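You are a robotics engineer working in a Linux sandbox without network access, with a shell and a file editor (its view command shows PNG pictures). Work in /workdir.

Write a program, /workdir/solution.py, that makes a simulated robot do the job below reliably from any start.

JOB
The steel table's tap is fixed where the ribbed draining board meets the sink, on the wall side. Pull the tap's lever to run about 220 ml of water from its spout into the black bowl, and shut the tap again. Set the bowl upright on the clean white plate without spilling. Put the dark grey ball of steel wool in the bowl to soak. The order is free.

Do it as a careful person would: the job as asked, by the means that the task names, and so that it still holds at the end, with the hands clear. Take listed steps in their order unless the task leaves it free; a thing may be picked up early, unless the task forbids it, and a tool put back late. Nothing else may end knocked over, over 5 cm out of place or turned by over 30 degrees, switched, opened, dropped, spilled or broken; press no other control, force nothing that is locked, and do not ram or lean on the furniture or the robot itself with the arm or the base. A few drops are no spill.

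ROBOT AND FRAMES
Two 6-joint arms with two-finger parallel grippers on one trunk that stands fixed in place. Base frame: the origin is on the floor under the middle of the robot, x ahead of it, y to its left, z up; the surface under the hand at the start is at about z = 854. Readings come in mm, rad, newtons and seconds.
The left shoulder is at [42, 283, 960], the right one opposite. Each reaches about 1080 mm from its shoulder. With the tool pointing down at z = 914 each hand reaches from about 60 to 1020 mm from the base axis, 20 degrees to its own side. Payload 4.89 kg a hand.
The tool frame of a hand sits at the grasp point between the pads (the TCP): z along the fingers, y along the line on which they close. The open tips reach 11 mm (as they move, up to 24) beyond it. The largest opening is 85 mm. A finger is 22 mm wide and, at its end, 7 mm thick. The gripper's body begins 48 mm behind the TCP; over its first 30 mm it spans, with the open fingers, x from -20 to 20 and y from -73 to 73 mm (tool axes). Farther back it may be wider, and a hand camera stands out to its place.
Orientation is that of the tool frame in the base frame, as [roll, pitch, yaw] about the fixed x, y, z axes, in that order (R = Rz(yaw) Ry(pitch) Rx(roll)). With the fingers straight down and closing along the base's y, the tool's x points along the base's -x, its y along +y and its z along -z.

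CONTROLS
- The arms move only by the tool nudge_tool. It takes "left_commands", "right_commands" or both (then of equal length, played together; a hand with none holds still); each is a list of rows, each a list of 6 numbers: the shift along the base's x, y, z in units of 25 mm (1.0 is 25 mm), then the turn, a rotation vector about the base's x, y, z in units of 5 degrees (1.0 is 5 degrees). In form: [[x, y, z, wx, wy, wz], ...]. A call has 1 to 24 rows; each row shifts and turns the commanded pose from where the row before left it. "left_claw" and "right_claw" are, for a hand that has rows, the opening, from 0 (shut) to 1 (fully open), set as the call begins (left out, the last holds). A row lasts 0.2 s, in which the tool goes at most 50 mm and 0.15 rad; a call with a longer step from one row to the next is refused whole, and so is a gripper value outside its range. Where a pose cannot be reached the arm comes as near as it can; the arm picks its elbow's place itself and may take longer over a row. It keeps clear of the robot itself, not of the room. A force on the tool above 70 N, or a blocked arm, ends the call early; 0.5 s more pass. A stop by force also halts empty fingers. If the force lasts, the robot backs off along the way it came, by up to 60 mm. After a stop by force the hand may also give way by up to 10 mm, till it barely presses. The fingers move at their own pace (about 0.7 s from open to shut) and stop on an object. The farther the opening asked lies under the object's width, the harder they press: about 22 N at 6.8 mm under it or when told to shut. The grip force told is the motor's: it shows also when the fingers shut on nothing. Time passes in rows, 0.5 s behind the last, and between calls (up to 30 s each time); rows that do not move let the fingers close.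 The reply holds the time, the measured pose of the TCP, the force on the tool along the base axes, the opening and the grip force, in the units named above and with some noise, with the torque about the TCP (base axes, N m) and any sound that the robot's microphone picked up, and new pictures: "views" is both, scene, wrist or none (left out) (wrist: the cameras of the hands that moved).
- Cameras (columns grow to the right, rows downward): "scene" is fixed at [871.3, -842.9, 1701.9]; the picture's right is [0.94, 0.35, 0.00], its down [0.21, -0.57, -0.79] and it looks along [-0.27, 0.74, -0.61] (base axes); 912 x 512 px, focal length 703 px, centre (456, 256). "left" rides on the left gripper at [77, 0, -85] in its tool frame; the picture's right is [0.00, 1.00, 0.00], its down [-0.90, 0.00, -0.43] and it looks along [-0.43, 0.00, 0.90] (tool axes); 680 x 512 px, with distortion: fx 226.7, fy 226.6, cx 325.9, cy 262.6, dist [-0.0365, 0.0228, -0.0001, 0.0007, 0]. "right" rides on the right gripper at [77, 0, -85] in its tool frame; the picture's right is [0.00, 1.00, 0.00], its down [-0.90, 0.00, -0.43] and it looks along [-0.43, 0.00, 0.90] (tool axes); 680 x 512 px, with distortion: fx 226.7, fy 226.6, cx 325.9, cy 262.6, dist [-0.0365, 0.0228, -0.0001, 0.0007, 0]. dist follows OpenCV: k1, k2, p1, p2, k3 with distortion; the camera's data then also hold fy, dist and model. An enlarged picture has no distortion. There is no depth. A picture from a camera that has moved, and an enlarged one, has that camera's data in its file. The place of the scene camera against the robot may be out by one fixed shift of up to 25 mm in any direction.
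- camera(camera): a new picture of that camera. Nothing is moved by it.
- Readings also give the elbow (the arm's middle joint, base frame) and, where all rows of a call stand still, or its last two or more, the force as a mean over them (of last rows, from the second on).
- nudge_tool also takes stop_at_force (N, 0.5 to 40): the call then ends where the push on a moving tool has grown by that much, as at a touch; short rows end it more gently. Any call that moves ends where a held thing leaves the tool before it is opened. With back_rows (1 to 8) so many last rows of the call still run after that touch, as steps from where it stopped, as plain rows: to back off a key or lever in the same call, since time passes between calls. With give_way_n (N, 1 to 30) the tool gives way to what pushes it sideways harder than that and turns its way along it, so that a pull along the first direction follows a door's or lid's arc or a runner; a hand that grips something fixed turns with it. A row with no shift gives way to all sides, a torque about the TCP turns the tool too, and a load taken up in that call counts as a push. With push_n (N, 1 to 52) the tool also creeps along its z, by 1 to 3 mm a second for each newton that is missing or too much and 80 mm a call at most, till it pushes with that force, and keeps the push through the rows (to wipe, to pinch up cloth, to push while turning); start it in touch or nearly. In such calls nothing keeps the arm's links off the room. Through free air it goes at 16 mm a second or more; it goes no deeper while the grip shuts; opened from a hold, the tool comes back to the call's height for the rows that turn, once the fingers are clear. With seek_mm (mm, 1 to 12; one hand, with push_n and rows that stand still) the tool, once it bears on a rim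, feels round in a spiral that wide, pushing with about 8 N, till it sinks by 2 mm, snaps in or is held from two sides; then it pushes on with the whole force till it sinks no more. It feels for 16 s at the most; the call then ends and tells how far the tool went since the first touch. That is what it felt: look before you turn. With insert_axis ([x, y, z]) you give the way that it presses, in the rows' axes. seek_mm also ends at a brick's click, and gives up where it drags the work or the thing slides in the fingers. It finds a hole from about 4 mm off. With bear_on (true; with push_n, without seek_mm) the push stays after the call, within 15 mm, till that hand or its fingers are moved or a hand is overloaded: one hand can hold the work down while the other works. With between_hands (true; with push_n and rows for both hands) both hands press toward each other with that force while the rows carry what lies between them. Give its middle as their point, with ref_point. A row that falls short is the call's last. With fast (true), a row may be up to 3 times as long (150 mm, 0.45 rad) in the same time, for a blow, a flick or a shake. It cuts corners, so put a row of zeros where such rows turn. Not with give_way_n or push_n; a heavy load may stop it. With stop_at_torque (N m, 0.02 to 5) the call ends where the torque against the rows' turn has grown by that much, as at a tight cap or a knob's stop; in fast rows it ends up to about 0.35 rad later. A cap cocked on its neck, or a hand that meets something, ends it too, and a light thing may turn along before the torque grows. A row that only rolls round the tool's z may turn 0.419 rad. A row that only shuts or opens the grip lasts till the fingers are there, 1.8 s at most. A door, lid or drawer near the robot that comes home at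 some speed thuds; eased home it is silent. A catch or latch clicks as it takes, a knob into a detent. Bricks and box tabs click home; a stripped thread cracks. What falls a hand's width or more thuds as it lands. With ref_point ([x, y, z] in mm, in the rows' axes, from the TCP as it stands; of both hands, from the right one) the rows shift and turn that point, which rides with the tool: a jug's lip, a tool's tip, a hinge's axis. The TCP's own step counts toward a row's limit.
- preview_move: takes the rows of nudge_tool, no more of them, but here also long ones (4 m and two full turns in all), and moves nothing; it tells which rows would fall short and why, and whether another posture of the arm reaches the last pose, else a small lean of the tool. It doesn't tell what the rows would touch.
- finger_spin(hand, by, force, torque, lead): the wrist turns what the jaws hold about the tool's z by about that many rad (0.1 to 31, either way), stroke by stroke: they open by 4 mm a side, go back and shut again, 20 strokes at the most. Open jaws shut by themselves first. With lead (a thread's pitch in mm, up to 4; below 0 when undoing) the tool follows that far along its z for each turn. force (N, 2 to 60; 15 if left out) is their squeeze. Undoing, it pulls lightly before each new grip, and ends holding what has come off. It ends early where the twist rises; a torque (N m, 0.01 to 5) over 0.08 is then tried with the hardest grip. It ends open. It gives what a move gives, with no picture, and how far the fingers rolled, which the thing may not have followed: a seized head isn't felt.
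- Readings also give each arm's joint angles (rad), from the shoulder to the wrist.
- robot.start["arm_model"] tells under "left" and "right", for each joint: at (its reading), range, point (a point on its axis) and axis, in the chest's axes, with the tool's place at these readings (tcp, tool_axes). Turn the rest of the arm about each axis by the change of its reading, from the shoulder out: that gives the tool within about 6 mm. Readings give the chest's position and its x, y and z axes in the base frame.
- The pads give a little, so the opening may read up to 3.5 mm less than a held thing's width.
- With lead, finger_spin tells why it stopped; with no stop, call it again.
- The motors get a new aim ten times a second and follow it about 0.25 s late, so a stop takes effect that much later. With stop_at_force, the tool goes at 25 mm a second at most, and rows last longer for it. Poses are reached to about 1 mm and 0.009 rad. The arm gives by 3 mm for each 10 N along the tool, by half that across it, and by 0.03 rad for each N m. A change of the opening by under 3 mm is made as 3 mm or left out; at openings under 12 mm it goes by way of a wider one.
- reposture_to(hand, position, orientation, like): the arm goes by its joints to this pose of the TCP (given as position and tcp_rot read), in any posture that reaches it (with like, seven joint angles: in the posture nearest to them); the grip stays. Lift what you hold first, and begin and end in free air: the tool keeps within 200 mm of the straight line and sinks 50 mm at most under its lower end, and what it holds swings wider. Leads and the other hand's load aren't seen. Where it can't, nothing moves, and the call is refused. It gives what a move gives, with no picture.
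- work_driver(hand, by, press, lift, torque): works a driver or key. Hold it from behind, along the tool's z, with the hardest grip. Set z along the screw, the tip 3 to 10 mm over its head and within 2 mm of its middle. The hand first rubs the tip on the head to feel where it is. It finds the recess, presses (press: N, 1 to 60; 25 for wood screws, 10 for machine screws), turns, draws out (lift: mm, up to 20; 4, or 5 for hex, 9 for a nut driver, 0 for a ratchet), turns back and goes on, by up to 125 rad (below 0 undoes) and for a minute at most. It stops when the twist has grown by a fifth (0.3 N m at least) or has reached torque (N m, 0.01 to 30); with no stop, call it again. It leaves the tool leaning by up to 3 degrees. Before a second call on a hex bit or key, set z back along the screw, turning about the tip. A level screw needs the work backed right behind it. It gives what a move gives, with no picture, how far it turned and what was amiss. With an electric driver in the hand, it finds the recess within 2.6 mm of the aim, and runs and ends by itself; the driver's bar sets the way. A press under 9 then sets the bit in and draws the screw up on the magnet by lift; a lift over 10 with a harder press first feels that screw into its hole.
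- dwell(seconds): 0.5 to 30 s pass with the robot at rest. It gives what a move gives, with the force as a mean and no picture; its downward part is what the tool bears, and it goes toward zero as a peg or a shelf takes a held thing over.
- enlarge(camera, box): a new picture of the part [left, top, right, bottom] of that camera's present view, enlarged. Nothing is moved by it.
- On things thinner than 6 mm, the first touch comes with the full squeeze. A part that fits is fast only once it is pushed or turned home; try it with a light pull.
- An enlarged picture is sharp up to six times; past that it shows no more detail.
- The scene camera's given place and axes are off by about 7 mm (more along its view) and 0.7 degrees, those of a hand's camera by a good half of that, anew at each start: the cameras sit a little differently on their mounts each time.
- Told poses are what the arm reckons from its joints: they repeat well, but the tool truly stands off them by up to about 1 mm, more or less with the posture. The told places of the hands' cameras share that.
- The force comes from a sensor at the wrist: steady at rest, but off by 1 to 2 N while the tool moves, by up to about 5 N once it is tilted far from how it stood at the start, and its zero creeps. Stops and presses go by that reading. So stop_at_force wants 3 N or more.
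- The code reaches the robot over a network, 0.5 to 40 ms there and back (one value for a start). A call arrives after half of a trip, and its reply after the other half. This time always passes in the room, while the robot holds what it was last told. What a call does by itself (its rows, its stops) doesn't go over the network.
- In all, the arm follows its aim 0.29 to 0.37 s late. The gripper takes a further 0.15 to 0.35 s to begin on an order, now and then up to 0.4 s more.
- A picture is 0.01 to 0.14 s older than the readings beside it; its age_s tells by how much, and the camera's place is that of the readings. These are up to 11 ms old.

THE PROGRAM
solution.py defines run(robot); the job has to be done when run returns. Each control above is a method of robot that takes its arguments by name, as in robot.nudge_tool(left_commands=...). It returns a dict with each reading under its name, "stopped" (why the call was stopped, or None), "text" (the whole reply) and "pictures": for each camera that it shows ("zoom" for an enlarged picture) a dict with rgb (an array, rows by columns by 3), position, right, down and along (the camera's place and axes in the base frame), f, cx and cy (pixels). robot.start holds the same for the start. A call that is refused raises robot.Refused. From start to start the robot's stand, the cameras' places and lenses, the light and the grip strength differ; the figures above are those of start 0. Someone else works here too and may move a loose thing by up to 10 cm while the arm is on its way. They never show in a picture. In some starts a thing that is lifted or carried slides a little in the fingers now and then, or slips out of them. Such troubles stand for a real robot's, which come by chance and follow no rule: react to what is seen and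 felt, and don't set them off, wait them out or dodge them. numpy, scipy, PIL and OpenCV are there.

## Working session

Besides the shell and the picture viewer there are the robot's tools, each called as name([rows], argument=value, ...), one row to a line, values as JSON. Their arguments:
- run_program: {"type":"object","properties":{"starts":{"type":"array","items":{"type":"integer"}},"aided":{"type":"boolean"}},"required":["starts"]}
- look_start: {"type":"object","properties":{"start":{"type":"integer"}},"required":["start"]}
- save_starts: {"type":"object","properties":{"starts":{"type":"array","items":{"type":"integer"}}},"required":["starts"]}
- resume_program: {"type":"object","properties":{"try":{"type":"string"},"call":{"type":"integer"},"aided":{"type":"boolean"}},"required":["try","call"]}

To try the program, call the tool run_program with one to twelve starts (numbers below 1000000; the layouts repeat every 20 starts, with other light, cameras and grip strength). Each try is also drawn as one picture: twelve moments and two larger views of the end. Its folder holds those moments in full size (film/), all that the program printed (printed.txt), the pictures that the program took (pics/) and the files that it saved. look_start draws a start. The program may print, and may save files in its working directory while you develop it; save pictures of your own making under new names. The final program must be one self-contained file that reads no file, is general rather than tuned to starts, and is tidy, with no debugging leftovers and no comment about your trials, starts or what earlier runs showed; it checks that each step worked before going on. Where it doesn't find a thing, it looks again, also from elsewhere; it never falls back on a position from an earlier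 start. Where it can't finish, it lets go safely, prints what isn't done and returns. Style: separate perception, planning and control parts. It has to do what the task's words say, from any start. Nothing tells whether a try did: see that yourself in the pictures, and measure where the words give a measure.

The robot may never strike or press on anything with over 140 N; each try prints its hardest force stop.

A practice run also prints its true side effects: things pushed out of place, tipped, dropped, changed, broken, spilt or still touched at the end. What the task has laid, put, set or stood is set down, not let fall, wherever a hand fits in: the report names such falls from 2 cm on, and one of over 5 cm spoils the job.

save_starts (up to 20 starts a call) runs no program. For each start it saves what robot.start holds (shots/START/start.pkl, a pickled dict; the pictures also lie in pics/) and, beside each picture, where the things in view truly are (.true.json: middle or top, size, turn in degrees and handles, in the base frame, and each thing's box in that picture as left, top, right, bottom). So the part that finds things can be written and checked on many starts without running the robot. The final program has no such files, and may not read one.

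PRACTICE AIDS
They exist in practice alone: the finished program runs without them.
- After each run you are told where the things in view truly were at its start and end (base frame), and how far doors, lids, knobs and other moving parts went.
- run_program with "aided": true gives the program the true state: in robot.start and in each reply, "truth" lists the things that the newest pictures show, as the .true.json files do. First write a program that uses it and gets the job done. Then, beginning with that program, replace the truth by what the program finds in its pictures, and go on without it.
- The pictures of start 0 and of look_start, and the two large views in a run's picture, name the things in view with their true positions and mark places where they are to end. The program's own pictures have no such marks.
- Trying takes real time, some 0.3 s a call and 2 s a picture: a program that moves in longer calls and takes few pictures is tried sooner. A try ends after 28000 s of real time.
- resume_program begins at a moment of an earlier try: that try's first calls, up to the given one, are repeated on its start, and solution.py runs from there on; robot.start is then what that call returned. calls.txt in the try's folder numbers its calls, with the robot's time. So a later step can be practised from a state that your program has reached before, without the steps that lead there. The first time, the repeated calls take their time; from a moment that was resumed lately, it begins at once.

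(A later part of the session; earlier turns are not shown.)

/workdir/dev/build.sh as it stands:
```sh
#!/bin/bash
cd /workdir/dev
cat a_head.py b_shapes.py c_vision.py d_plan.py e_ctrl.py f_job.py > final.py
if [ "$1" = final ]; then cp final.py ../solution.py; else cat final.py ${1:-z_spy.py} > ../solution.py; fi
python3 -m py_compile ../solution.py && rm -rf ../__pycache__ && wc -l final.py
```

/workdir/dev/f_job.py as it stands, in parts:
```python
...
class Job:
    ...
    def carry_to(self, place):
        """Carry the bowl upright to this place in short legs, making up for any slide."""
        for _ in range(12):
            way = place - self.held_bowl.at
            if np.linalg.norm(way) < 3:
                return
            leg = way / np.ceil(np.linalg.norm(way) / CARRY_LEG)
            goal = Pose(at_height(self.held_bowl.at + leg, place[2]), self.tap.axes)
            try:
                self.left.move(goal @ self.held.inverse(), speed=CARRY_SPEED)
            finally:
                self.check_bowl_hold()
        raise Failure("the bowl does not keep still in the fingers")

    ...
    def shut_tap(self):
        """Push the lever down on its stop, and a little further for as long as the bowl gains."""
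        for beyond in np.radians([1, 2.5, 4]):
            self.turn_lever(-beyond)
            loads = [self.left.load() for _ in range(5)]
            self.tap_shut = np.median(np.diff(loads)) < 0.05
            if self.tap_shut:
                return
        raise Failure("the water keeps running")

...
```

```bash
cd /workdir; cat runs/010_start8/log.txt; ls runs/010_start8 | head -8; du -sh runs/010_start8
```

```text
   2.0 left grip (85.0,) -> 85.1 0.0 F [0.2, 0.1, 0.0] [ 519.2  317.1 1144.5]
   2.0 mount [ 78.1  -2.1 -90.6] 0.56/0.00
   4.3 right grip (85.0,) -> 85.1 0.1 F [0.0, 0.0, -0.1] [ 455.1 -132.6 1188.3]
   4.3 mount [ 76.8   1.7 -83.9] 0.62/0.00
  10.8 v004 tap (array([749.7, 138.7, 854. ]), 3.6) 0.29/0.11 last 0.11 err [-10.   -0.4   0. ]
  25.4 v006 tap (array([756.8, 139.3, 853.1]), 1.5) 0.36/0.00 last 0.36 err [-2.9  0.2 -0.9]
  30.2 v007 locate bowl [558.3  52.6 854. ] 0.40/0.23 err [-1.7  2.6 -0.5]
  31.9 v008 locate plate [689.8 -88.  854. ] 0.91/0.12 err [-0.2  2.   0. ]
  39.4 v009 locate bowl [560.5  50.  854. ] 0.42/0.39 err [ 0.5  0.  -0.5]
  41.5 v010 locate bowl [558.6  49.3 854. ] 0.38/0.16 err [-1.4 -0.7 -0.5]
  43.9 v011 locate bowl [558.9  49.8 854. ] 0.33/0.11 err [-1.1 -0.2 -0.5]
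  46.9 left grip (0,) -> 4.4 28.1 F [-0.4, -0.4, 0.3] [490.2  86.6 908.7]
  46.9 v012 held [563.5  49.  851.4] depth 29.7 tilt 2.0 0.30/0.00 open 4.4 err [ 3.5 -2.3 -3.2] tilt 1
  49.0 v013 held [559.7  50.5 896.6] depth 33.0 tilt 0.8 0.30/0.00 open 4.4 err [ 0.1 -1.2 -0.9] tilt 1
  50.5 v014 held [566.5  47.5 893.9] depth 30.8 tilt 0.5 0.32/0.00 open 4.4 err [ 3.3 -2.7 -2.6] tilt 1
  52.0 v015 held [560.   50.7 897. ] depth 34.4 tilt 0.9 0.30/0.00 open 4.4 err [-0.5 -0.5 -0.5] tilt 1
  53.5 v016 held [564.2  50.1 894. ] depth 33.1 tilt 0.6 0.32/0.00 open 4.4 err [-0.  -0.7 -1.5] tilt 1
  55.5 v017 held [524.8  47.6 895.9] depth 34.6 tilt 0.4 0.29/0.00 open 4.4 err [-0.1 -0.6 -0.6] tilt 1
  58.2 v018 held [525.9 124.8 893.2] depth 30.6 tilt 0.8 0.28/0.00 open 4.4 err [ 2.4 -2.1 -2.3] tilt 1
  60.6 v019 held [520.3 205.5 897.7] depth 34.6 tilt 0.8 0.27/0.00 open 4.4 err [ 0.5 -0.9 -0.8] tilt 1
  63.2 v020 held [519.6 284.2 895.6] depth 35.3 tilt 1.0 0.26/0.00 open 4.4 err [0.4 0.6 1.1] tilt 1
  64.9 v021 held [519.6 281.6 878.6] depth 32.6 tilt 2.1 0.29/0.00 open 4.4 err [ 0.7 -1.3 -1.9] tilt 2
  67.2 v022 held [581.9 283.1 879.3] depth 32.2 tilt 1.8 0.23/0.00 open 3.6 err [ 1.4 -1.1 -1.2] tilt 3
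  69.5 v023 held [643.2 287.6 882.6] depth 36.1 tilt 2.1 0.21/0.00 open 3.6 err [0.3 0.5 1. ] tilt 1
  70.9 v024 held [644.3 285.  878.8] depth 34.3 tilt 1.5 0.21/0.00 open 3.6 err [ 0.4 -0.2 -0.7] tilt 3
  74.4 v025 tap (array([757.2, 139.1, 853. ]), 0.8) 0.36/0.00 last 0.36 err [-2.5 -0.  -1. ]
  82.0 right force [-0.79, -0.43, 2.15] z 966.0
  84.5 right grip (0,) -> 8.4 31.1 F [0.2, -2.1, 2.2] [696.6  97.  966. ]
  85.5 right force [0.25, -2.25, 2.27] z 966.0
  86.6 lever 7.0 [-0.9, -3.5, 0.6] [-0.03, 0.13, -0.08] [6.3]
  86.6 v026 water seen None
  87.7 left force [-1.08, -0.26, -0.97] z 934.7
  87.7 v027 water seen 27
  88.8 left force [-1.07, -0.25, -1.14] z 934.6
  88.8 v028 water seen 42
  89.9 left force [-1.09, -0.24, -1.33] z 934.6
  89.9 v029 water seen 60
  91.0 left force [-1.05, -0.26, -1.51] z 934.5
  91.0 v030 water seen 76
  92.2 left force [-1.07, -0.24, -1.69] z 934.5
  92.2 v031 water seen 93
  93.3 left force [-1.09, -0.26, -1.89] z 934.4
  93.3 v032 water seen 109
  94.4 left force [-1.07, -0.27, -2.08] z 934.3
  94.4 v033 water seen 129
  95.5 left force [-1.07, -0.29, -2.25] z 934.3
  95.5 v034 water seen 150
  96.6 left force [-1.06, -0.29, -2.43] z 934.2
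  96.6 v035 water seen 165
  97.7 left force [-1.03, -0.26, -2.61] z 934.2
  97.7 v036 water seen 188
  98.8 left force [-1.03, -0.24, -2.78] z 934.0
 100.1 lever -1.0 [-0.5, -3.0, 2.8] [0.09, 0.03, -0.18] [0.3]
 101.1 left force [-1.05, -0.27, -3.01] z 933.8
 102.1 left force [-1.02, -0.25, -3.0] z 933.8
 103.1 left force [-1.04, -0.24, -3.02] z 933.8
 104.2 left force [-1.0, -0.26, -3.01] z 933.8
 105.2 left force [-1.02, -0.25, -2.99] z 933.8
 105.2 v037 held [644.5 284.4 877.3] depth 33.1 tilt 1.3 0.19/0.00 open 3.6 err [ 0.6  0.1 -1.2] tilt 2
 105.2 v038 water seen 233
 105.2 WATER 220 flow 16.72221649543577
 108.1 right grip (34,) -> 34.0 0.1 F [-0.9, -0.6, 1.6] [696.5  97.2 965.5]
 115.3 v039 held [584.9 282.9 878.5] depth 29.9 tilt 0.7 0.20/0.00 open 3.6 err [ 1.9 -1.7 -3. ] tilt 1
 117.6 v040 held [519.2 288.4 883.2] depth 34.8 tilt 1.5 0.22/0.00 open 3.6 err [0.2 0.5 0.7] tilt 1
 119.1 v041 held [524.7 282.3 876.5] depth 29.5 tilt 1.2 0.23/0.00 open 3.6 err [ 3.4 -2.  -3. ] tilt 2
 120.6 v042 held [520.1 284.9 880. ] depth 29.7 tilt 0.4 0.23/0.00 open 3.6 err [ 3.1 -1.9 -2.5] tilt 2
 122.3 v043 held [517.8 286.3 897.7] depth 33.5 tilt 1.0 0.25/0.00 open 3.6 err [ 0.1 -0.2 -0.8] tilt 2
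 123.8 v044 held [520.7 285.5 894.2] depth 33.4 tilt 0.2 0.25/0.00 open 3.6 err [ 0.8 -0.6 -0.3] tilt 2
 126.3 v045 held [526.9 203.4 891.8] depth 27.2 tilt 1.3 0.25/0.00 open 3.6 err [ 5.2 -3.2 -3.7] tilt 1
 128.8 v046 held [520.6 128.1 898.3] depth 33.9 tilt 2.2 0.25/0.00 open 3.6 err [ 0.8 -0.6 -1.3] tilt 2
 131.2 v047 held [522.3  51.2 896.8] depth 37.1 tilt 0.9 0.28/0.00 open 3.6 err [-0.3  0.8  1.3] tilt 0
 132.6 v048 held [529.3  45.9 891.8] depth 30.1 tilt 2.1 0.28/0.00 open 3.6 err [ 3.1 -2.  -2.7] tilt 1
 134.1 v049 held [523.   50.3 897.2] depth 33.6 tilt 1.4 0.27/0.00 open 3.6 err [ 1.8 -0.8 -1.3] tilt 1
 135.6 v050 held [526.2  48.4 892.9] depth 30.6 tilt 1.0 0.26/0.00 open 3.6 err [ 2.6 -1.4 -2.6] tilt 1
 135.6 v051 locate plate [688.2 -87.6 854. ] 0.79/0.00 err [-1.8  2.4  0. ]
 138.2 v052 held [578.9   1.8 894.4] depth 30.9 tilt 1.1 0.28/0.00 open 2.9 err [ 1.6 -1.1 -0.1] tilt 1
 140.5 v053 held [637.7 -45.4 890.8] depth 24.0 tilt 1.9 0.25/0.00 open 2.9 err [ 4.6 -2.3 -3.7] tilt 1
 143.8 v054 held [686.7 -84.7 897.8] depth 27.8 tilt 0.7 0.24/0.00 open 2.9 err [ 2.8 -1.1 -0.7] tilt 2
 146.2 v055 held [686.8 -86.3 896.5] depth 30.0 tilt 0.3 0.25/0.00 open 2.9 err [ 0.9 -0.4  0. ] tilt 2
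 146.2 v057 locate plate [688.6 -90.4 854. ] 0.35/0.07 err [-1.4 -0.4  0. ]
 148.5 v058 held [688.  -91.4 875.1] depth 29.1 tilt 1.6 0.28/0.00 open 2.9 err [ 1.6  0.3 -1.4] tilt 2
 149.9 left force [-0.92, 0.15, -2.67] z 936.0
 151.8 left force [-0.73, -0.03, -2.86] z 933.9
 153.7 left force [-0.83, -0.17, -2.93] z 931.9
 155.6 left force [-0.79, -0.11, -2.77] z 929.9
 157.5 left force [-0.7, -0.02, -2.51] z 927.5
 159.4 left force [-0.91, 0.07, -2.85] z 925.8
 161.3 left force [-0.89, -0.12, -2.79] z 923.7
 163.2 left force [-0.96, -0.06, -2.87] z 921.7
 165.2 left force [-1.26, -0.28, -1.14] z 920.6
 167.1 left force [-1.54, 0.17, 1.89] z 919.8
 169.8 left grip (34,) -> 34.0 0.2 F [-0.6, 0.3, 0.3] [618.  -54.7 919.9]
 181.3 v059 locate plate [688.1 -88.4 854. ] 0.31/0.12 err [-1.9  1.6  0. ]
 182.8 v060 locate bowl [684.6 -89.5 860.5] 0.56/0.18 err [-2.4  2.5  0. ]
 182.8 v061 locate steel wool None 0.05/0.04 
 182.8 INSPECT ['putting the steel wool in the bowl'] calls 156
 184.6 v062 locate steel wool [ 472.  -138.2  854. ] 0.79/0.31 err [2.  1.8 0.5]
 187.2 v063 locate steel wool [ 469.7 -139.4  854. ] 0.81/0.28 err [-0.3  0.6  0.5]
 189.7 v064 locate steel wool [ 470.7 -138.7  854. ] 0.79/0.00 err [0.7 1.3 0.5]
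 192.2 v065 locate steel wool [ 470.4 -140.1  854. ] 0.64/0.00 err [ 0.4 -0.1  0.5]
 196.0 right grip (46.0,) -> 48.8 8.3 F [0.0, 0.5, -0.3] [ 470.6 -138.   879.6]
 198.2 wool carried [ 470.2 -138.3  973.3] 48.8 8.0
 202.1 wool carried [685.1 -89.5 973.1] 48.8 7.6
 202.1 v066 locate bowl [685.5 -93.2 860.5] 0.27/0.00 err [-1.5 -1.2  0. ]
 204.2 wool carried [685.9 -93.3 904.3] 48.8 8.4
 206.5 right grip (76,) -> 76.8 0.1 F [-0.3, 0.1, 0.4] [685.9 -93.3 904.4]
 211.0 v067 locate plate [688.4 -88.1 854. ] 0.30/0.12 err [-1.6  1.9  0. ]
 212.4 v068 locate bowl [685.  -89.7 860.5] 0.52/0.18 err [-2.   2.3  0. ]
 212.4 v069 locate steel wool [685.8 -91.8 883.8] 0.71/0.00 err [0.8 1.2 0.3]
 212.4 INSPECT [] calls 176
calls.txt
film
film.png
log.txt
pics
printed.txt
solution.py
v001.pkl
70M	runs/010_start8
```

View /workdir/runs/010_start8/film.png

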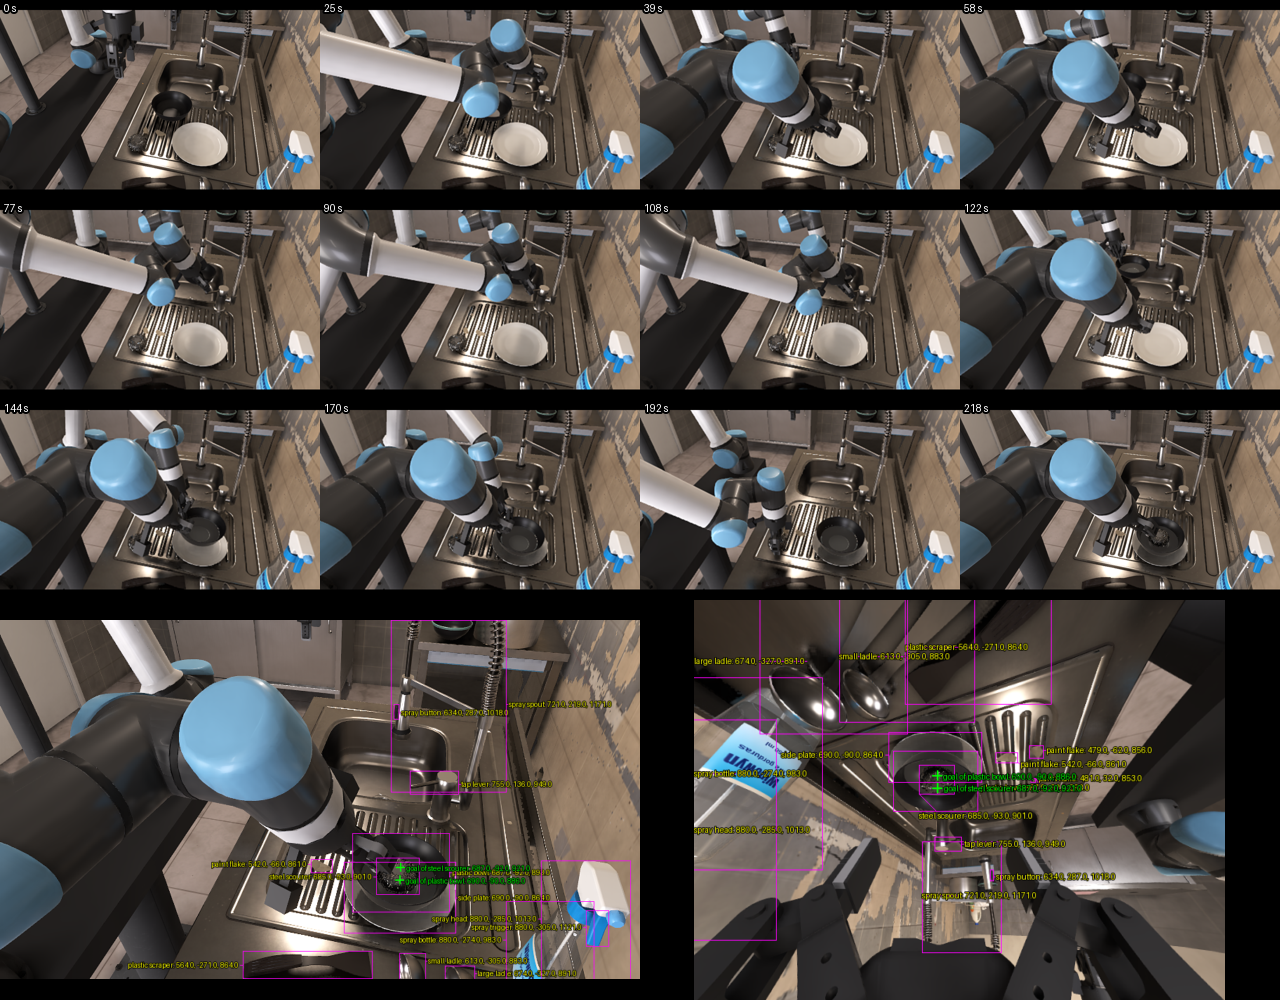

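```bash
cd /workdir/dev; sed -i 's/np.radians(\[1, 2.5, 4\])/np.radians([1.8, 3, 4.5])/; s/if np.linalg.norm(way) < 3:/if np.linalg.norm(way) < 6:/' f_job.py; ./build.sh
```

```text
936 final.py
```

run_program(starts=[1,4,5,7,9,10,11,12], aided=true)

```text
start 1: the program ran to its end; ended at 201 s after 160 calls; force stops 0; side effects: none; picture: runs/011_start1/film.png
truly, at the start (base frame, mm): plastic bowl middle [710.0, -100.0, 887.0], turned -90.0 degrees; side plate middle [840.0, -240.0, 864.0], turned -90.0 degrees; steel scourer middle [620.0, -290.0, 871.0], turned -90.0 degrees; spray button middle [784.0, 137.0, 1018.0], slid to -0.0 (shut 0.0, open 3.0); spray spout middle [871.0, 69.0, 1171.0], turned to -0.0 degrees (shut 0.0, open 75.0); paint flake middle [629.0, -212.0, 856.0], turned -69.0 degrees; plastic scraper middle [714.0, -421.0, 864.0], turned -74.0 degrees
truly, at the end (base frame, mm): plastic bowl middle [837.0, -242.0, 893.0], turned -88.0 degrees; side plate middle [840.0, -240.0, 864.0], turned -90.0 degrees; steel scourer middle [835.0, -243.0, 900.0], turned -91.0 degrees; small ladle middle [763.0, -455.0, 883.0], turned -72.0 degrees; plastic scraper middle [714.0, -421.0, 864.0], turned -74.0 degrees; spray button middle [784.0, 137.0, 1018.0], slid to -0.0 (shut 0.0, open 3.0); large ladle middle [824.0, -477.0, 891.0], turned -72.0 degrees; spray head middle [1030.0, -435.0, 1013.0], turned -90.0 degrees; spray bottle middle [1030.0, -424.0, 983.0], turned -90.0 degrees; spray spout middle [871.0, 69.0, 1171.0], turned to -0.0 degrees (shut 0.0, open 75.0); paint flake middle [692.0, -216.0, 861.0], turned -16.0 degrees; paint flake middle [629.0, -212.0, 856.0], turned -69.0 degrees; paint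 flake middle [631.0, -118.0, 853.0], turned -94.0 degrees; tap lever middle [905.0, -14.0, 949.0], turned to -0.0 degrees (shut 0.0, open 24.0)
truly, parts that move: spray button slides from 0 (shut) to 3 (open) mm: -0 at the start, -0 to -0 on the way, -0 at the end; spray spout turns from 0 (shut) to 75 (open) degrees: -0 at the start, -0 to -0 on the way, -0 at the end; tap lever turns from 0 (shut) to 24 (open) degrees: -0 at the start, -0 to 6.9 on the way, -0 at the end; spray trigger turns from 0 (shut) to 20 (open) degrees: -0 at the start, -0 to -0 on the way, -0 at the end
water 220 flow 18.5
Done.

start 4: the program ran to its end; ended at 230 s after 184 calls; force stops 0; side effects: none; picture: runs/011_start4/film.png
truly, at the start (base frame, mm): plastic bowl middle [610.0, -100.0, 887.0], turned -90.0 degrees; side plate middle [740.0, -240.0, 864.0], turned -90.0 degrees; steel scourer middle [520.0, -290.0, 871.0], turned -90.0 degrees; spray button middle [684.0, 137.0, 1018.0], slid to -0.0 (shut 0.0, open 3.0); spray spout middle [771.0, 69.0, 1171.0], turned to -0.0 degrees (shut 0.0, open 75.0); paint flake middle [529.0, -212.0, 856.0], turned -69.0 degrees; paint flake middle [592.0, -216.0, 861.0], turned -16.0 degrees; plastic scraper middle [614.0, -421.0, 864.0], turned -74.0 degrees; paint flake middle [531.0, -118.0, 853.0], turned -94.0 degrees; small ladle middle [663.0, -455.0, 883.0], turned -72.0 degrees
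truly, at the end (base frame, mm): plastic bowl middle [737.0, -241.0, 893.0], turned -88.0 degrees; side plate middle [740.0, -240.0, 864.0], turned -90.0 degrees; steel scourer middle [734.0, -243.0, 901.0], turned -85.0 degrees; small ladle middle [663.0, -455.0, 883.0], turned -72.0 degrees; plastic scraper middle [614.0, -421.0, 864.0], turned -74.0 degrees; spray button middle [684.0, 137.0, 1018.0], slid to -0.0 (shut 0.0, open 3.0); large ladle middle [724.0, -477.0, 891.0], turned -72.0 degrees; spray head middle [930.0, -435.0, 1013.0], turned -90.0 degrees; spray bottle middle [930.0, -424.0, 983.0], turned -90.0 degrees; spray spout middle [771.0, 69.0, 1171.0], turned to -0.0 degrees (shut 0.0, open 75.0); paint flake middle [592.0, -216.0, 861.0], turned -16.0 degrees; paint flake middle [529.0, -212.0, 856.0], turned -69.0 degrees; paint flake middle [531.0, -118.0, 853.0], turned -94.0 degrees; tap lever middle [805.0, -14.0, 949.0], turned to 0.0 degrees (shut 0.0, open 24.0)
truly, parts that move: spray button slides from 0 (shut) to 3 (open) mm: -0 at the start, -0 to -0 on the way, -0 at the end; spray spout turns from 0 (shut) to 75 (open) degrees: -0 at the start, -0 to -0 on the way, -0 at the end; tap lever turns from 0 (shut) to 24 (open) degrees: -0 at the start, -0 to 7.2 on the way, 0 at the end; spray trigger turns from 0 (shut) to 20 (open) degrees: -0 at the start, -0 to -0 on the way, -0 at the end
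water 220 flow 18.5
the steel wool is not in the fingers; looking for it again
Done.

start 5: the program ran to its end; ended at 207 s after 169 calls; force stops 0; side effects: none; picture: runs/011_start5/film.png
truly, at the start (base frame, mm): plastic bowl middle [660.0, -50.0, 887.0], turned -90.0 degrees; side plate middle [790.0, -190.0, 864.0], turned -90.0 degrees; steel scourer middle [570.0, -240.0, 871.0], turned -90.0 degrees; spray button middle [734.0, 187.0, 1018.0], slid to -0.0 (shut 0.0, open 3.0); paint flake middle [579.0, -162.0, 856.0], turned -69.0 degrees; spray spout middle [821.0, 119.0, 1171.0], turned to -0.0 degrees (shut 0.0, open 75.0); paint flake middle [642.0, -166.0, 861.0], turned -16.0 degrees; plastic scraper middle [664.0, -372.0, 864.0], turned -74.0 degrees; small ladle middle [713.0, -405.0, 883.0], turned -72.0 degrees
truly, at the end (base frame, mm): plastic bowl middle [789.0, -191.0, 893.0], turned -87.0 degrees; side plate middle [790.0, -190.0, 864.0], turned -90.0 degrees; steel scourer middle [783.0, -192.0, 901.0], turned -90.0 degrees; small ladle middle [713.0, -405.0, 883.0], turned -72.0 degrees; plastic scraper middle [664.0, -372.0, 864.0], turned -74.0 degrees; spray button middle [734.0, 187.0, 1018.0], slid to -0.0 (shut 0.0, open 3.0); large ladle middle [774.0, -427.0, 891.0], turned -72.0 degrees; spray head middle [980.0, -385.0, 1013.0], turned -90.0 degrees; spray bottle middle [980.0, -374.0, 983.0], turned -90.0 degrees; spray spout middle [821.0, 119.0, 1171.0], turned to -0.0 degrees (shut 0.0, open 75.0); paint flake middle [642.0, -166.0, 861.0], turned -16.0 degrees; paint flake middle [579.0, -162.0, 856.0], turned -69.0 degrees; paint flake middle [581.0, -68.0, 853.0], turned -94.0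 degrees; tap lever middle [855.0, 36.0, 949.0], turned to -0.0 degrees (shut 0.0, open 24.0)
truly, parts that move: spray button slides from 0 (shut) to 3 (open) mm: -0 at the start, -0 to -0 on the way, -0 at the end; spray spout turns from 0 (shut) to 75 (open) degrees: -0 at the start, -0 to -0 on the way, -0 at the end; tap lever turns from 0 (shut) to 24 (open) degrees: -0 at the start, -0 to 6.6 on the way, -0 at the end
water 220 flow 16.7
Done.

start 7: the program ran to its end; ended at 197 s after 164 calls; force stops 0; side effects: none; picture: runs/011_start7/film.png
truly, at the start (base frame, mm): plastic bowl middle [660.0, -100.0, 887.0], turned -90.0 degrees; side plate middle [790.0, -240.0, 864.0], turned -90.0 degrees; steel scourer middle [570.0, -290.0, 871.0], turned -90.0 degrees; paint flake middle [579.0, -212.0, 856.0], turned -69.0 degrees; paint flake middle [642.0, -216.0, 861.0], turned -16.0 degrees; plastic scraper middle [664.0, -422.0, 864.0], turned -74.0 degrees; spray button middle [734.0, 137.0, 1018.0], slid to -0.0 (shut 0.0, open 3.0)
truly, at the end (base frame, mm): plastic bowl middle [787.0, -241.0, 893.0], turned -86.0 degrees; side plate middle [790.0, -240.0, 864.0], turned -90.0 degrees; steel scourer middle [784.0, -242.0, 901.0], turned -91.0 degrees; small ladle middle [713.0, -455.0, 883.0], turned -72.0 degrees; plastic scraper middle [664.0, -422.0, 864.0], turned -74.0 degrees; spray button middle [734.0, 137.0, 1018.0], slid to -0.0 (shut 0.0, open 3.0); large ladle middle [774.0, -477.0, 891.0], turned -72.0 degrees; spray head middle [980.0, -435.0, 1013.0], turned -90.0 degrees; spray bottle middle [980.0, -424.0, 983.0], turned -90.0 degrees; spray spout middle [821.0, 69.0, 1171.0], turned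 to -0.0 degrees (shut 0.0, open 75.0); paint flake middle [642.0, -216.0, 861.0], turned -16.0 degrees; paint flake middle [579.0, -212.0, 856.0], turned -69.0 degrees; paint flake middle [581.0, -118.0, 853.0], turned -94.0 degrees; tap lever middle [855.0, -14.0, 949.0], turned to -0.0 degrees (shut 0.0, open 24.0)
truly, parts that move: spray button slides from 0 (shut) to 3 (open) mm: -0 at the start, -0 to -0 on the way, -0 at the end; spray spout turns from 0 (shut) to 75 (open) degrees: -0 at the start, -0 to -0 on the way, -0 at the end; tap lever turns from 0 (shut) to 24 (open) degrees: -0 at the start, -0 to 6.5 on the way, -0 at the end; spray trigger turns from 0 (shut) to 20 (open) degrees: -0 at the start, -0 to -0 on the way, -0 at the end
water 220 flow 16.0
Done.

start 9: the program ran to its end; ended at 200 s after 165 calls; force stops 0; side effects: none; picture: runs/011_start9/film.png
truly, at the start (base frame, mm): plastic bowl middle [710.0, -100.0, 887.0], turned -90.0 degrees; side plate middle [840.0, -240.0, 864.0], turned -90.0 degrees; steel scourer middle [620.0, -290.0, 871.0], turned -90.0 degrees; plastic scraper middle [714.0, -421.0, 864.0], turned -74.0 degrees; small ladle middle [763.0, -455.0, 883.0], turned -72.0 degrees; paint flake middle [525.0, 95.0, 851.0], turned -30.0 degrees; paint flake middle [629.0, -212.0, 856.0], turned -69.0 degrees; paint flake middle [692.0, -216.0, 861.0], turned -16.0 degrees; spray button middle [784.0, 137.0, 1018.0], slid to -0.0 (shut 0.0, open 3.0); large ladle middle [824.0, -477.0, 891.0], turned -72.0 degrees; spray spout middle [871.0, 69.0, 1171.0], turned to -0.0 degrees (shut 0.0, open 75.0); paint flake middle [631.0, -118.0, 853.0], turned -94.0 degrees; spray head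 middle [1030.0, -435.0, 1013.0], turned -90.0 degrees; spray trigger middle [1030.0, -455.0, 1121.0], turned to -0.0 degrees (shut 0.0, open 20.0)
truly, at the end (base frame, mm): plastic bowl middle [839.0, -241.0, 893.0], turned -93.0 degrees; side plate middle [840.0, -240.0, 864.0], turned -90.0 degrees; steel scourer middle [838.0, -243.0, 901.0], turned -91.0 degrees; spray head middle [1030.0, -435.0, 1013.0], turned -90.0 degrees; spray trigger middle [1030.0, -455.0, 1121.0], turned to -0.0 degrees (shut 0.0, open 20.0); small ladle middle [763.0, -455.0, 883.0], turned -72.0 degrees; large ladle middle [824.0, -477.0, 891.0], turned -72.0 degrees; plastic scraper middle [714.0, -421.0, 864.0], turned -74.0 degrees; spray bottle middle [1030.0, -424.0, 983.0], turned -90.0 degrees; spray button middle [784.0, 137.0, 1018.0], slid to -0.0 (shut 0.0, open 3.0); spray spout middle [871.0, 69.0, 1171.0], turned to -0.0 degrees (shut 0.0, open 75.0); paint flake middle [692.0, -216.0, 861.0], turned -16.0 degrees; paint flake middle [629.0, -212.0, 856.0], turned -69.0 degrees; paint flake middle [631.0, -118.0, 853.0], turned -94.0 degrees; tap lever middle [905.0, -14.0, 949.0], turned to -0.0 degrees (shut 0.0, open 24.0)
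truly, parts that move: spray button slides from 0 (shut) to 3 (open) mm: -0 at the start, -0 to -0 on the way, -0 at the end; spray spout turns from 0 (shut) to 75 (open) degrees: -0 at the start, -0 to -0 on the way, -0 at the end; spray trigger turns from 0 (shut) to 20 (open) degrees: -0 at the start, -0 to -0 on the way, -0 at the end; tap lever turns from 0 (shut) to 24 (open) degrees: -0 at the start, -0 to 6.6 on the way, -0 at the end
water 220 flow 16.8
Done.

start 10: the program ran to its end; ended at 99 s after 62 calls; force stops 0; side effects: black bowl was dropped, not set down; plastic bowl was let fall 15 cm into its place; picture: runs/011_start10/film.png
truly, at the start (base frame, mm): plastic bowl middle [560.0, -150.0, 887.0], turned -90.0 degrees; side plate middle [690.0, -290.0, 864.0], turned -90.0 degrees; steel scourer middle [470.0, -340.0, 871.0], turned -90.0 degrees; spray button middle [634.0, 87.0, 1018.0], slid to -0.0 (shut 0.0, open 3.0); spray spout middle [721.0, 19.0, 1171.0], turned to -0.0 degrees (shut 0.0, open 75.0); plastic scraper middle [564.0, -471.0, 864.0], turned -74.0 degrees; small ladle middle [613.0, -505.0, 883.0], turned -72.0 degrees; spray head middle [880.0, -485.0, 1013.0], turned -90.0 degrees; tap lever middle [755.0, -64.0, 949.0], turned to -0.0 degrees (shut 0.0, open 24.0); spray trigger middle [880.0, -505.0, 1121.0], turned to -0.0 degrees (shut 0.0, open 20.0); paint flake middle [375.0, 45.0, 851.0], turned -30.0 degrees; large ladle middle [674.0, -527.0, 891.0], turned -72.0 degrees; paint flake middle [542.0, -266.0, 861.0], turned -16.0 degrees; paint flake middle [479.0, -262.0, 856.0], turned -69.0 degrees; spray bottle middle [880.0, -474.0, 983.0], turned -90.0 degrees; paint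 flake middle [481.0, -168.0, 853.0], turned -94.0 degrees
truly, at the end (base frame, mm): plastic bowl middle [573.0, 86.0, 756.0], turned -147.0 degrees; side plate middle [690.0, -290.0, 864.0], turned -90.0 degrees; steel scourer middle [470.0, -340.0, 871.0], turned -90.0 degrees; spray head middle [880.0, -485.0, 1013.0], turned -90.0 degrees; spray trigger middle [880.0, -505.0, 1121.0], turned to -0.0 degrees (shut 0.0, open 20.0); spray bottle middle [880.0, -474.0, 983.0], turned -90.0 degrees; large ladle middle [674.0, -527.0, 891.0], turned -72.0 degrees; small ladle middle [613.0, -505.0, 883.0], turned -72.0 degrees; spray button middle [634.0, 87.0, 1018.0], slid to -0.0 (shut 0.0, open 3.0); plastic scraper middle [564.0, -471.0, 864.0], turned -74.0 degrees; spray spout middle [721.0, 19.0, 1171.0], turned to -0.0 degrees (shut 0.0, open 75.0); paint flake middle [542.0, -266.0, 861.0], turned -16.0 degrees; paint flake middle [479.0, -262.0, 856.0], turned -69.0 degrees; tap lever middle [755.0, -64.0, 949.0], turned to -0.0 degrees (shut 0.0, open 24.0)
truly, parts that move: spray button slides from 0 (shut) to 3 (open) mm: -0 at the start, -0 to -0 on the way, -0 at the end; spray spout turns from 0 (shut) to 75 (open) degrees: -0 at the start, -0 to -0 on the way, -0 at the end; tap lever turns from 0 (shut) to 24 (open) degrees: -0 at the start, -0 to -0 on the way, -0 at the end; spray trigger turns from 0 (shut) to 20 (open) degrees: -0 at the start, -0 to -0 on the way, -0 at the end
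Giving up: the right hand was stopped: stopped in row 9 (right hand): the force on the tool changed by as much as was asked; the commanded pose now lies on the row's line, as far along as the tool got
Not done: running the water into the bowl; setting the bowl on the plate; putting the steel wool in the bowl

start 11: the program ran to its end; ended at 202 s after 163 calls; force stops 0; side effects: none; picture: runs/011_start11/film.png
truly, at the start (base frame, mm): plastic bowl middle [610.0, -150.0, 887.0], turned -90.0 degrees; side plate middle [740.0, -290.0, 864.0], turned -90.0 degrees; steel scourer middle [520.0, -340.0, 871.0], turned -90.0 degrees; plastic scraper middle [614.0, -472.0, 864.0], turned -74.0 degrees; spray button middle [684.0, 87.0, 1018.0], slid to -0.0 (shut 0.0, open 3.0); small ladle middle [663.0, -505.0, 883.0], turned -72.0 degrees; spray head middle [930.0, -485.0, 1013.0], turned -90.0 degrees; spray spout middle [771.0, 19.0, 1171.0], turned to -0.0 degrees (shut 0.0, open 75.0); large ladle middle [724.0, -527.0, 891.0], turned -72.0 degrees; paint flake middle [592.0, -266.0, 861.0], turned -16.0 degrees; paint flake middle [529.0, -262.0, 856.0], turned -69.0 degrees
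truly, at the end (base frame, mm): plastic bowl middle [740.0, -292.0, 893.0], turned -87.0 degrees; side plate middle [740.0, -290.0, 864.0], turned -90.0 degrees; steel scourer middle [739.0, -293.0, 901.0], turned -90.0 degrees; small ladle middle [663.0, -505.0, 883.0], turned -72.0 degrees; plastic scraper middle [614.0, -472.0, 864.0], turned -74.0 degrees; spray button middle [684.0, 87.0, 1018.0], slid to -0.0 (shut 0.0, open 3.0); large ladle middle [724.0, -527.0, 891.0], turned -72.0 degrees; spray head middle [930.0, -485.0, 1013.0], turned -90.0 degrees; spray bottle middle [930.0, -474.0, 983.0], turned -90.0 degrees; spray spout middle [771.0, 19.0, 1171.0], turned to -0.0 degrees (shut 0.0, open 75.0); paint flake middle [592.0, -266.0, 861.0], turned -16.0 degrees; paint flake middle [529.0, -262.0, 856.0], turned -69.0 degrees; paint flake middle [531.0, -168.0, 853.0], turned -94.0 degrees; tap lever middle [805.0, -64.0, 949.0], turned to -0.0 degrees (shut 0.0, open 24.0)
truly, parts that move: spray button slides from 0 (shut) to 3 (open) mm: -0 at the start, -0 to -0 on the way, -0 at the end; spray spout turns from 0 (shut) to 75 (open) degrees: -0 at the start, -0 to -0 on the way, -0 at the end; spray trigger turns from 0 (shut) to 20 (open) degrees: -0 at the start, -0 to -0 on the way, -0 at the end; tap lever turns from 0 (shut) to 24 (open) degrees: -0 at the start, -0 to 6.3 on the way, -0 at the end
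water 223 flow 15.4
Done.

start 12: the program ran to its end; ended at 209 s after 164 calls; force stops 0; side effects: none; picture: runs/011_start12/film.png
truly, at the start (base frame, mm): plastic bowl middle [610.0, -100.0, 887.0], turned -90.0 degrees; side plate middle [740.0, -240.0, 864.0], turned -90.0 degrees; steel scourer middle [520.0, -290.0, 871.0], turned -90.0 degrees; spray button middle [684.0, 137.0, 1018.0], slid to -0.0 (shut 0.0, open 3.0); spray spout middle [771.0, 69.0, 1171.0], turned to -0.0 degrees (shut 0.0, open 75.0); small ladle middle [663.0, -455.0, 883.0], turned -72.0 degrees; plastic scraper middle [614.0, -422.0, 864.0], turned -74.0 degrees; spray head middle [930.0, -435.0, 1013.0], turned -90.0 degrees; spray trigger middle [930.0, -455.0, 1121.0], turned to -0.0 degrees (shut 0.0, open 20.0); large ladle middle [724.0, -477.0, 891.0], turned -72.0 degrees; paint flake middle [425.0, 95.0, 851.0], turned -30.0 degrees; paint flake middle [592.0, -216.0, 861.0], turned -16.0 degrees; paint flake middle [529.0, -212.0, 856.0], turned -69.0 degrees; spray bottle middle [930.0, -424.0, 983.0], turned -90.0 degrees; tap lever middle [805.0, -14.0, 949.0], turned to -0.0 degrees (shut 0.0, open 24.0); paint flake middle [531.0, -118.0, 853.0], turned -94.0 degrees
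truly, at the end (base frame, mm): plastic bowl middle [739.0, -241.0, 893.0], turned -87.0 degrees; side plate middle [740.0, -240.0, 864.0], turned -90.0 degrees; steel scourer middle [736.0, -242.0, 902.0], turned -91.0 degrees; small ladle middle [663.0, -455.0, 883.0], turned -72.0 degrees; plastic scraper middle [614.0, -422.0, 864.0], turned -74.0 degrees; spray button middle [684.0, 137.0, 1018.0], slid to -0.0 (shut 0.0, open 3.0); large ladle middle [724.0, -477.0, 891.0], turned -72.0 degrees; spray head middle [930.0, -435.0, 1013.0], turned -90.0 degrees; spray trigger middle [930.0, -455.0, 1121.0], turned to -0.0 degrees (shut 0.0, open 20.0); spray bottle middle [930.0, -424.0, 983.0], turned -90.0 degrees; spray spout middle [771.0, 69.0, 1171.0], turned to -0.0 degrees (shut 0.0, open 75.0); paint flake middle [592.0, -216.0, 861.0], turned -16.0 degrees; paint flake middle [529.0, -212.0, 856.0], turned -69.0 degrees; paint flake middle [531.0, -118.0, 853.0], turned -94.0 degrees; tap lever middle [805.0, -14.0, 949.0], turned to -0.0 degrees (shut 0.0, open 24.0)
truly, parts that move: spray button slides from 0 (shut) to 3 (open) mm: -0 at the start, -0 to -0 on the way, -0 at the end; spray spout turns from 0 (shut) to 75 (open) degrees: -0 at the start, -0 to -0 on the way, -0 at the end; spray trigger turns from 0 (shut) to 20 (open) degrees: -0 at the start, -0 to -0 on the way, -0 at the end; tap lever turns from 0 (shut) to 24 (open) degrees: -0 at the start, -0 to 7.6 on the way, -0 at the end
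water 220 flow 18.3
Giving up: the steel wool is not to be seen
Not done: putting the steel wool in the bowl
```

```bash
cd /workdir; for d in runs/011_*; do echo $d; grep -E "EVENT|STOPPED|None|WATER| tap " $d/log.txt | grep -v "water seen" | cut -c1-200; done
```

```text
runs/011_start1
  10.6 v004 tap (array([907.5,  -9.9, 854. ]), 0.8) 0.23/0.14 last 0.10 err [-2.2  1.   0. ]
  25.1 v006 tap (array([906.2, -11.3, 852.9]), -0.4) 0.38/0.00 last 0.38 err [-3.5 -0.4 -1.1]
  60.8 EVENT plastic bowl [672. 140. 913.] -> [736. 139. 906.] rel [ -1.  -63.   49.1] -> [ -0.9 -62.5  55.2] tilt 1 open 2.7
  62.9 EVENT plastic bowl [736. 139. 906.] -> [798. 138. 905.] rel [ -0.9 -62.5  55.2] -> [ -0.6 -62.6  61.6] tilt 2 open 2.7
  69.1 v023 tap (array([906.8, -11.1, 852.9]), -0.2) 0.35/0.00 last 0.35 err [-2.9 -0.2 -1.1]
  98.1 WATER 220 flow 18.53396348809202
 117.5 EVENT plastic bowl [670.  61. 925.] -> [670. -18. 925.] rel [ -0.6 -62.   61.8] -> [  0.4 -62.5  68.2] tilt 2 open 2.7
 167.0 v052 locate steel wool None 0.13/0.09 
runs/011_start10
  10.6 v004 tap (array([747.3, -61.6, 854. ]), 12.9) 0.23/0.13 last 0.12 err [-12.4  -0.7   0. ]
  23.5 v006 tap (array([756.3, -61.4, 852.2]), 13.7) 0.26/0.00 last 0.26 err [-3.4 -0.5 -1.8]
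  40.8 v011 locate bowl None 0.15/0.14 
  65.7 EVENT plastic bowl [ 560. -150.  887.] -> [ 558. -154.  887.] rel [ -1.8 -62.8  48.7] -> [  2.6 -62.   48.7] tilt 1 open 3.2
  84.2 v025 tap (array([756.9, -61. , 851.8]), 15.0) 0.25/0.00 last 0.25 err [-2.8 -0.1 -2.2]
  89.0 STOPPED nudge_tool stopped in row 9 (right hand): the force on the tool changed by as much as was asked; the commanded pose now lies on the row's line, as far along as the tool got
  95.9 EVENT plastic bowl [613.  59. 911.] -> [573.  86. 756.] rel [  2.7 -62.1  49.2] -> [-16.6  35.4 267.1] tilt 0 open 34.0
runs/011_start11
  10.7 v004 tap (array([805.8, -61.7, 854. ]), 0.3) 0.22/0.12 last 0.11 err [-3.9 -0.8  0. ]
  24.1 v006 tap (array([807.6, -62.1, 851.8]), -0.5) 0.36/0.00 last 0.36 err [-2.1 -1.2 -2.2]
  65.0 v021 tap (array([807.5, -61.9, 851.8]), -0.2) 0.32/0.00 last 0.32 err [-2.2 -1.  -2.2]
  96.7 WATER 223 flow 15.398939499615498
 160.4 v051 locate steel wool None 0.01/0.01 
 167.0 EVENT steel scourer [ 520. -340.  871.] -> [ 517. -370.  871.] rel [ -1.3   1.1 153.3] -> [  7.1 -28.9  53.7] tilt 0 open 85.0
runs/011_start12
  10.8 v004 tap (array([805.2, -12.3, 854. ]), -0.2) 0.23/0.14 last 0.14 err [-4.5 -1.4  0. ]
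  24.7 v006 tap (array([808.4, -12.7, 853.4]), -0.8) 0.32/0.00 last 0.32 err [-1.3 -1.8 -0.6]
  66.9 v021 tap (array([808.9, -12.5, 853.4]), -0.4) 0.29/0.00 last 0.29 err [-0.8 -1.6 -0.6]
  96.5 WATER 220 flow 18.348623853211013
 164.3 v050 locate steel wool None 0.01/0.00 
 176.8 EVENT steel scourer [ 520. -290.  871.] -> [ 520. -291.  875.] rel [1.8 0.9 0.7] -> [ 2.1 -0.2  4.7] tilt 0 open 49.2
 193.9 v058 locate steel wool None 0.39/0.00 
 195.6 v059 locate steel wool None 0.31/0.22 
 198.2 v060 locate steel wool None 0.28/0.24 
 201.1 v061 locate steel wool None 0.23/0.22 
 203.9 v062 locate steel wool None 0.36/0.23 
runs/011_start4
  10.4 v004 tap (array([806.4, -12.3, 854. ]), 0.4) 0.24/0.11 last 0.16 err [-3.3 -1.4  0. ]
  23.9 v006 tap (array([808.6, -12.2, 854.4]), -0.7) 0.36/0.00 last 0.36 err [-1.1 -1.3  0.4]
  46.5 EVENT plastic bowl [612. -98. 887.] -> [ 613. -101.  925.] rel [ -2.8 -63.   48.9] -> [ -1.4 -63.2  54.2] tilt 2 open 2.8
  64.3 v021 tap (array([809. , -12.2, 854.4]), -0.2) 0.32/0.00 last 0.32 err [-0.7 -1.3  0.4]
  93.1 WATER 220 flow 18.533963488091782
 105.5 EVENT plastic bowl [635. 141. 917.] -> [578. 136. 907.] rel [ -1.4 -62.6  54.6] -> [ -1.2 -62.9  61.5] tilt 2 open 2.8
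 161.6 v051 locate steel wool None 0.01/0.00 
 167.8 EVENT steel scourer [ 520. -290.  871.] -> [ 509. -318.  871.] rel [  1.6   0.3 152.8] -> [ 17.7 -24.4  53. ] tilt 0 open 85.1
 184.5 EVENT steel scourer [ 508. -317.  967.] -> [ 567. -308.  871.] rel [3.5 0.5 6.4] -> [ 37.3 -10.  102.7] tilt 0 open 45.9
 184.5 STOPPED nudge_tool stopped in row 8 (right hand): the held thing left the tool; the commanded pose is now the measured one
 195.9 v060 locate steel wool None 0.06/0.01 
 207.8 EVENT steel scourer [ 567. -308.  871.] -> [ 568. -309.  875.] rel [2.6 1.9 0.3] -> [2.2 0.8 4.8] tilt 0 open 49.3
runs/011_start5
  10.4 v004 tap (array([857.3,  37. , 854. ]), 0.3) 0.26/0.15 last 0.15 err [-2.4 -2.1  0. ]
  24.4 v006 tap (array([857.8,  37.5, 853.1]), -0.6) 0.36/0.00 last 0.36 err [-1.9 -1.6 -0.9]
  65.5 v021 tap (array([858. ,  37.6, 853. ]), -0.0) 0.34/0.00 last 0.34 err [-1.7 -1.5 -1. ]
  95.6 WATER 220 flow 16.68056713928272
 165.0 v054 locate steel wool None 0.02/0.02 
 171.7 EVENT steel scourer [ 570. -240.  871.] -> [ 559. -269.  871.] rel [  1.    0.  153.5] -> [ 18.1 -25.9  52.8] tilt 0 open 84.7
runs/011_start7
  10.3 v004 tap (array([853.4, -10.1, 854. ]), 1.3) 0.23/0.15 last 0.15 err [-6.3  0.8  0. ]
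  23.9 v006 tap (array([857.7, -12.3, 852.6]), 0.0) 0.34/0.00 last 0.34 err [-2.  -1.4 -1.4]
  50.6 EVENT plastic bowl [623. -98. 928.] -> [623. -22. 926.] rel [ -2.5 -63.3  49.3] -> [ -1.2 -63.1  53.5] tilt 2 open 2.8
  67.4 v023 tap (array([857.7, -12.2, 852.8]), 0.4) 0.32/0.00 last 0.32 err [-2.  -1.3 -1.2]
  97.8 WATER 220 flow 16.018639871850876
 162.8 v053 locate steel wool None 0.03/0.01 
 185.9 EVENT steel scourer [ 784. -241.  897.] -> [ 784. -242.  901.] rel [-0.   0.   6.6] -> [ 0.2 -0.9  2.6] tilt 0 open 76.0
runs/011_start9
  10.5 v004 tap (array([889.1,  -6.2, 854. ]), 8.8) 0.20/0.16 last 0.20 err [-20.6   4.7   0. ]
  24.6 v006 tap (array([908.1, -12.9, 851.2]), 7.8) 0.30/0.00 last 0.30 err [-1.6 -2.  -2.8]
  64.1 v021 tap (array([908.4, -13. , 851.3]), 6.3) 0.29/0.00 last 0.29 err [-1.3 -2.1 -2.7]
  98.7 WATER 220 flow 16.83142498162768
 166.1 v051 locate steel wool None 0.06/0.01 
 178.1 EVENT steel scourer [ 620. -290.  871.] -> [ 620. -292.  874.] rel [-1.   1.8  0.6] -> [-0.3  0.1  5.9] tilt 0 open 48.8
```

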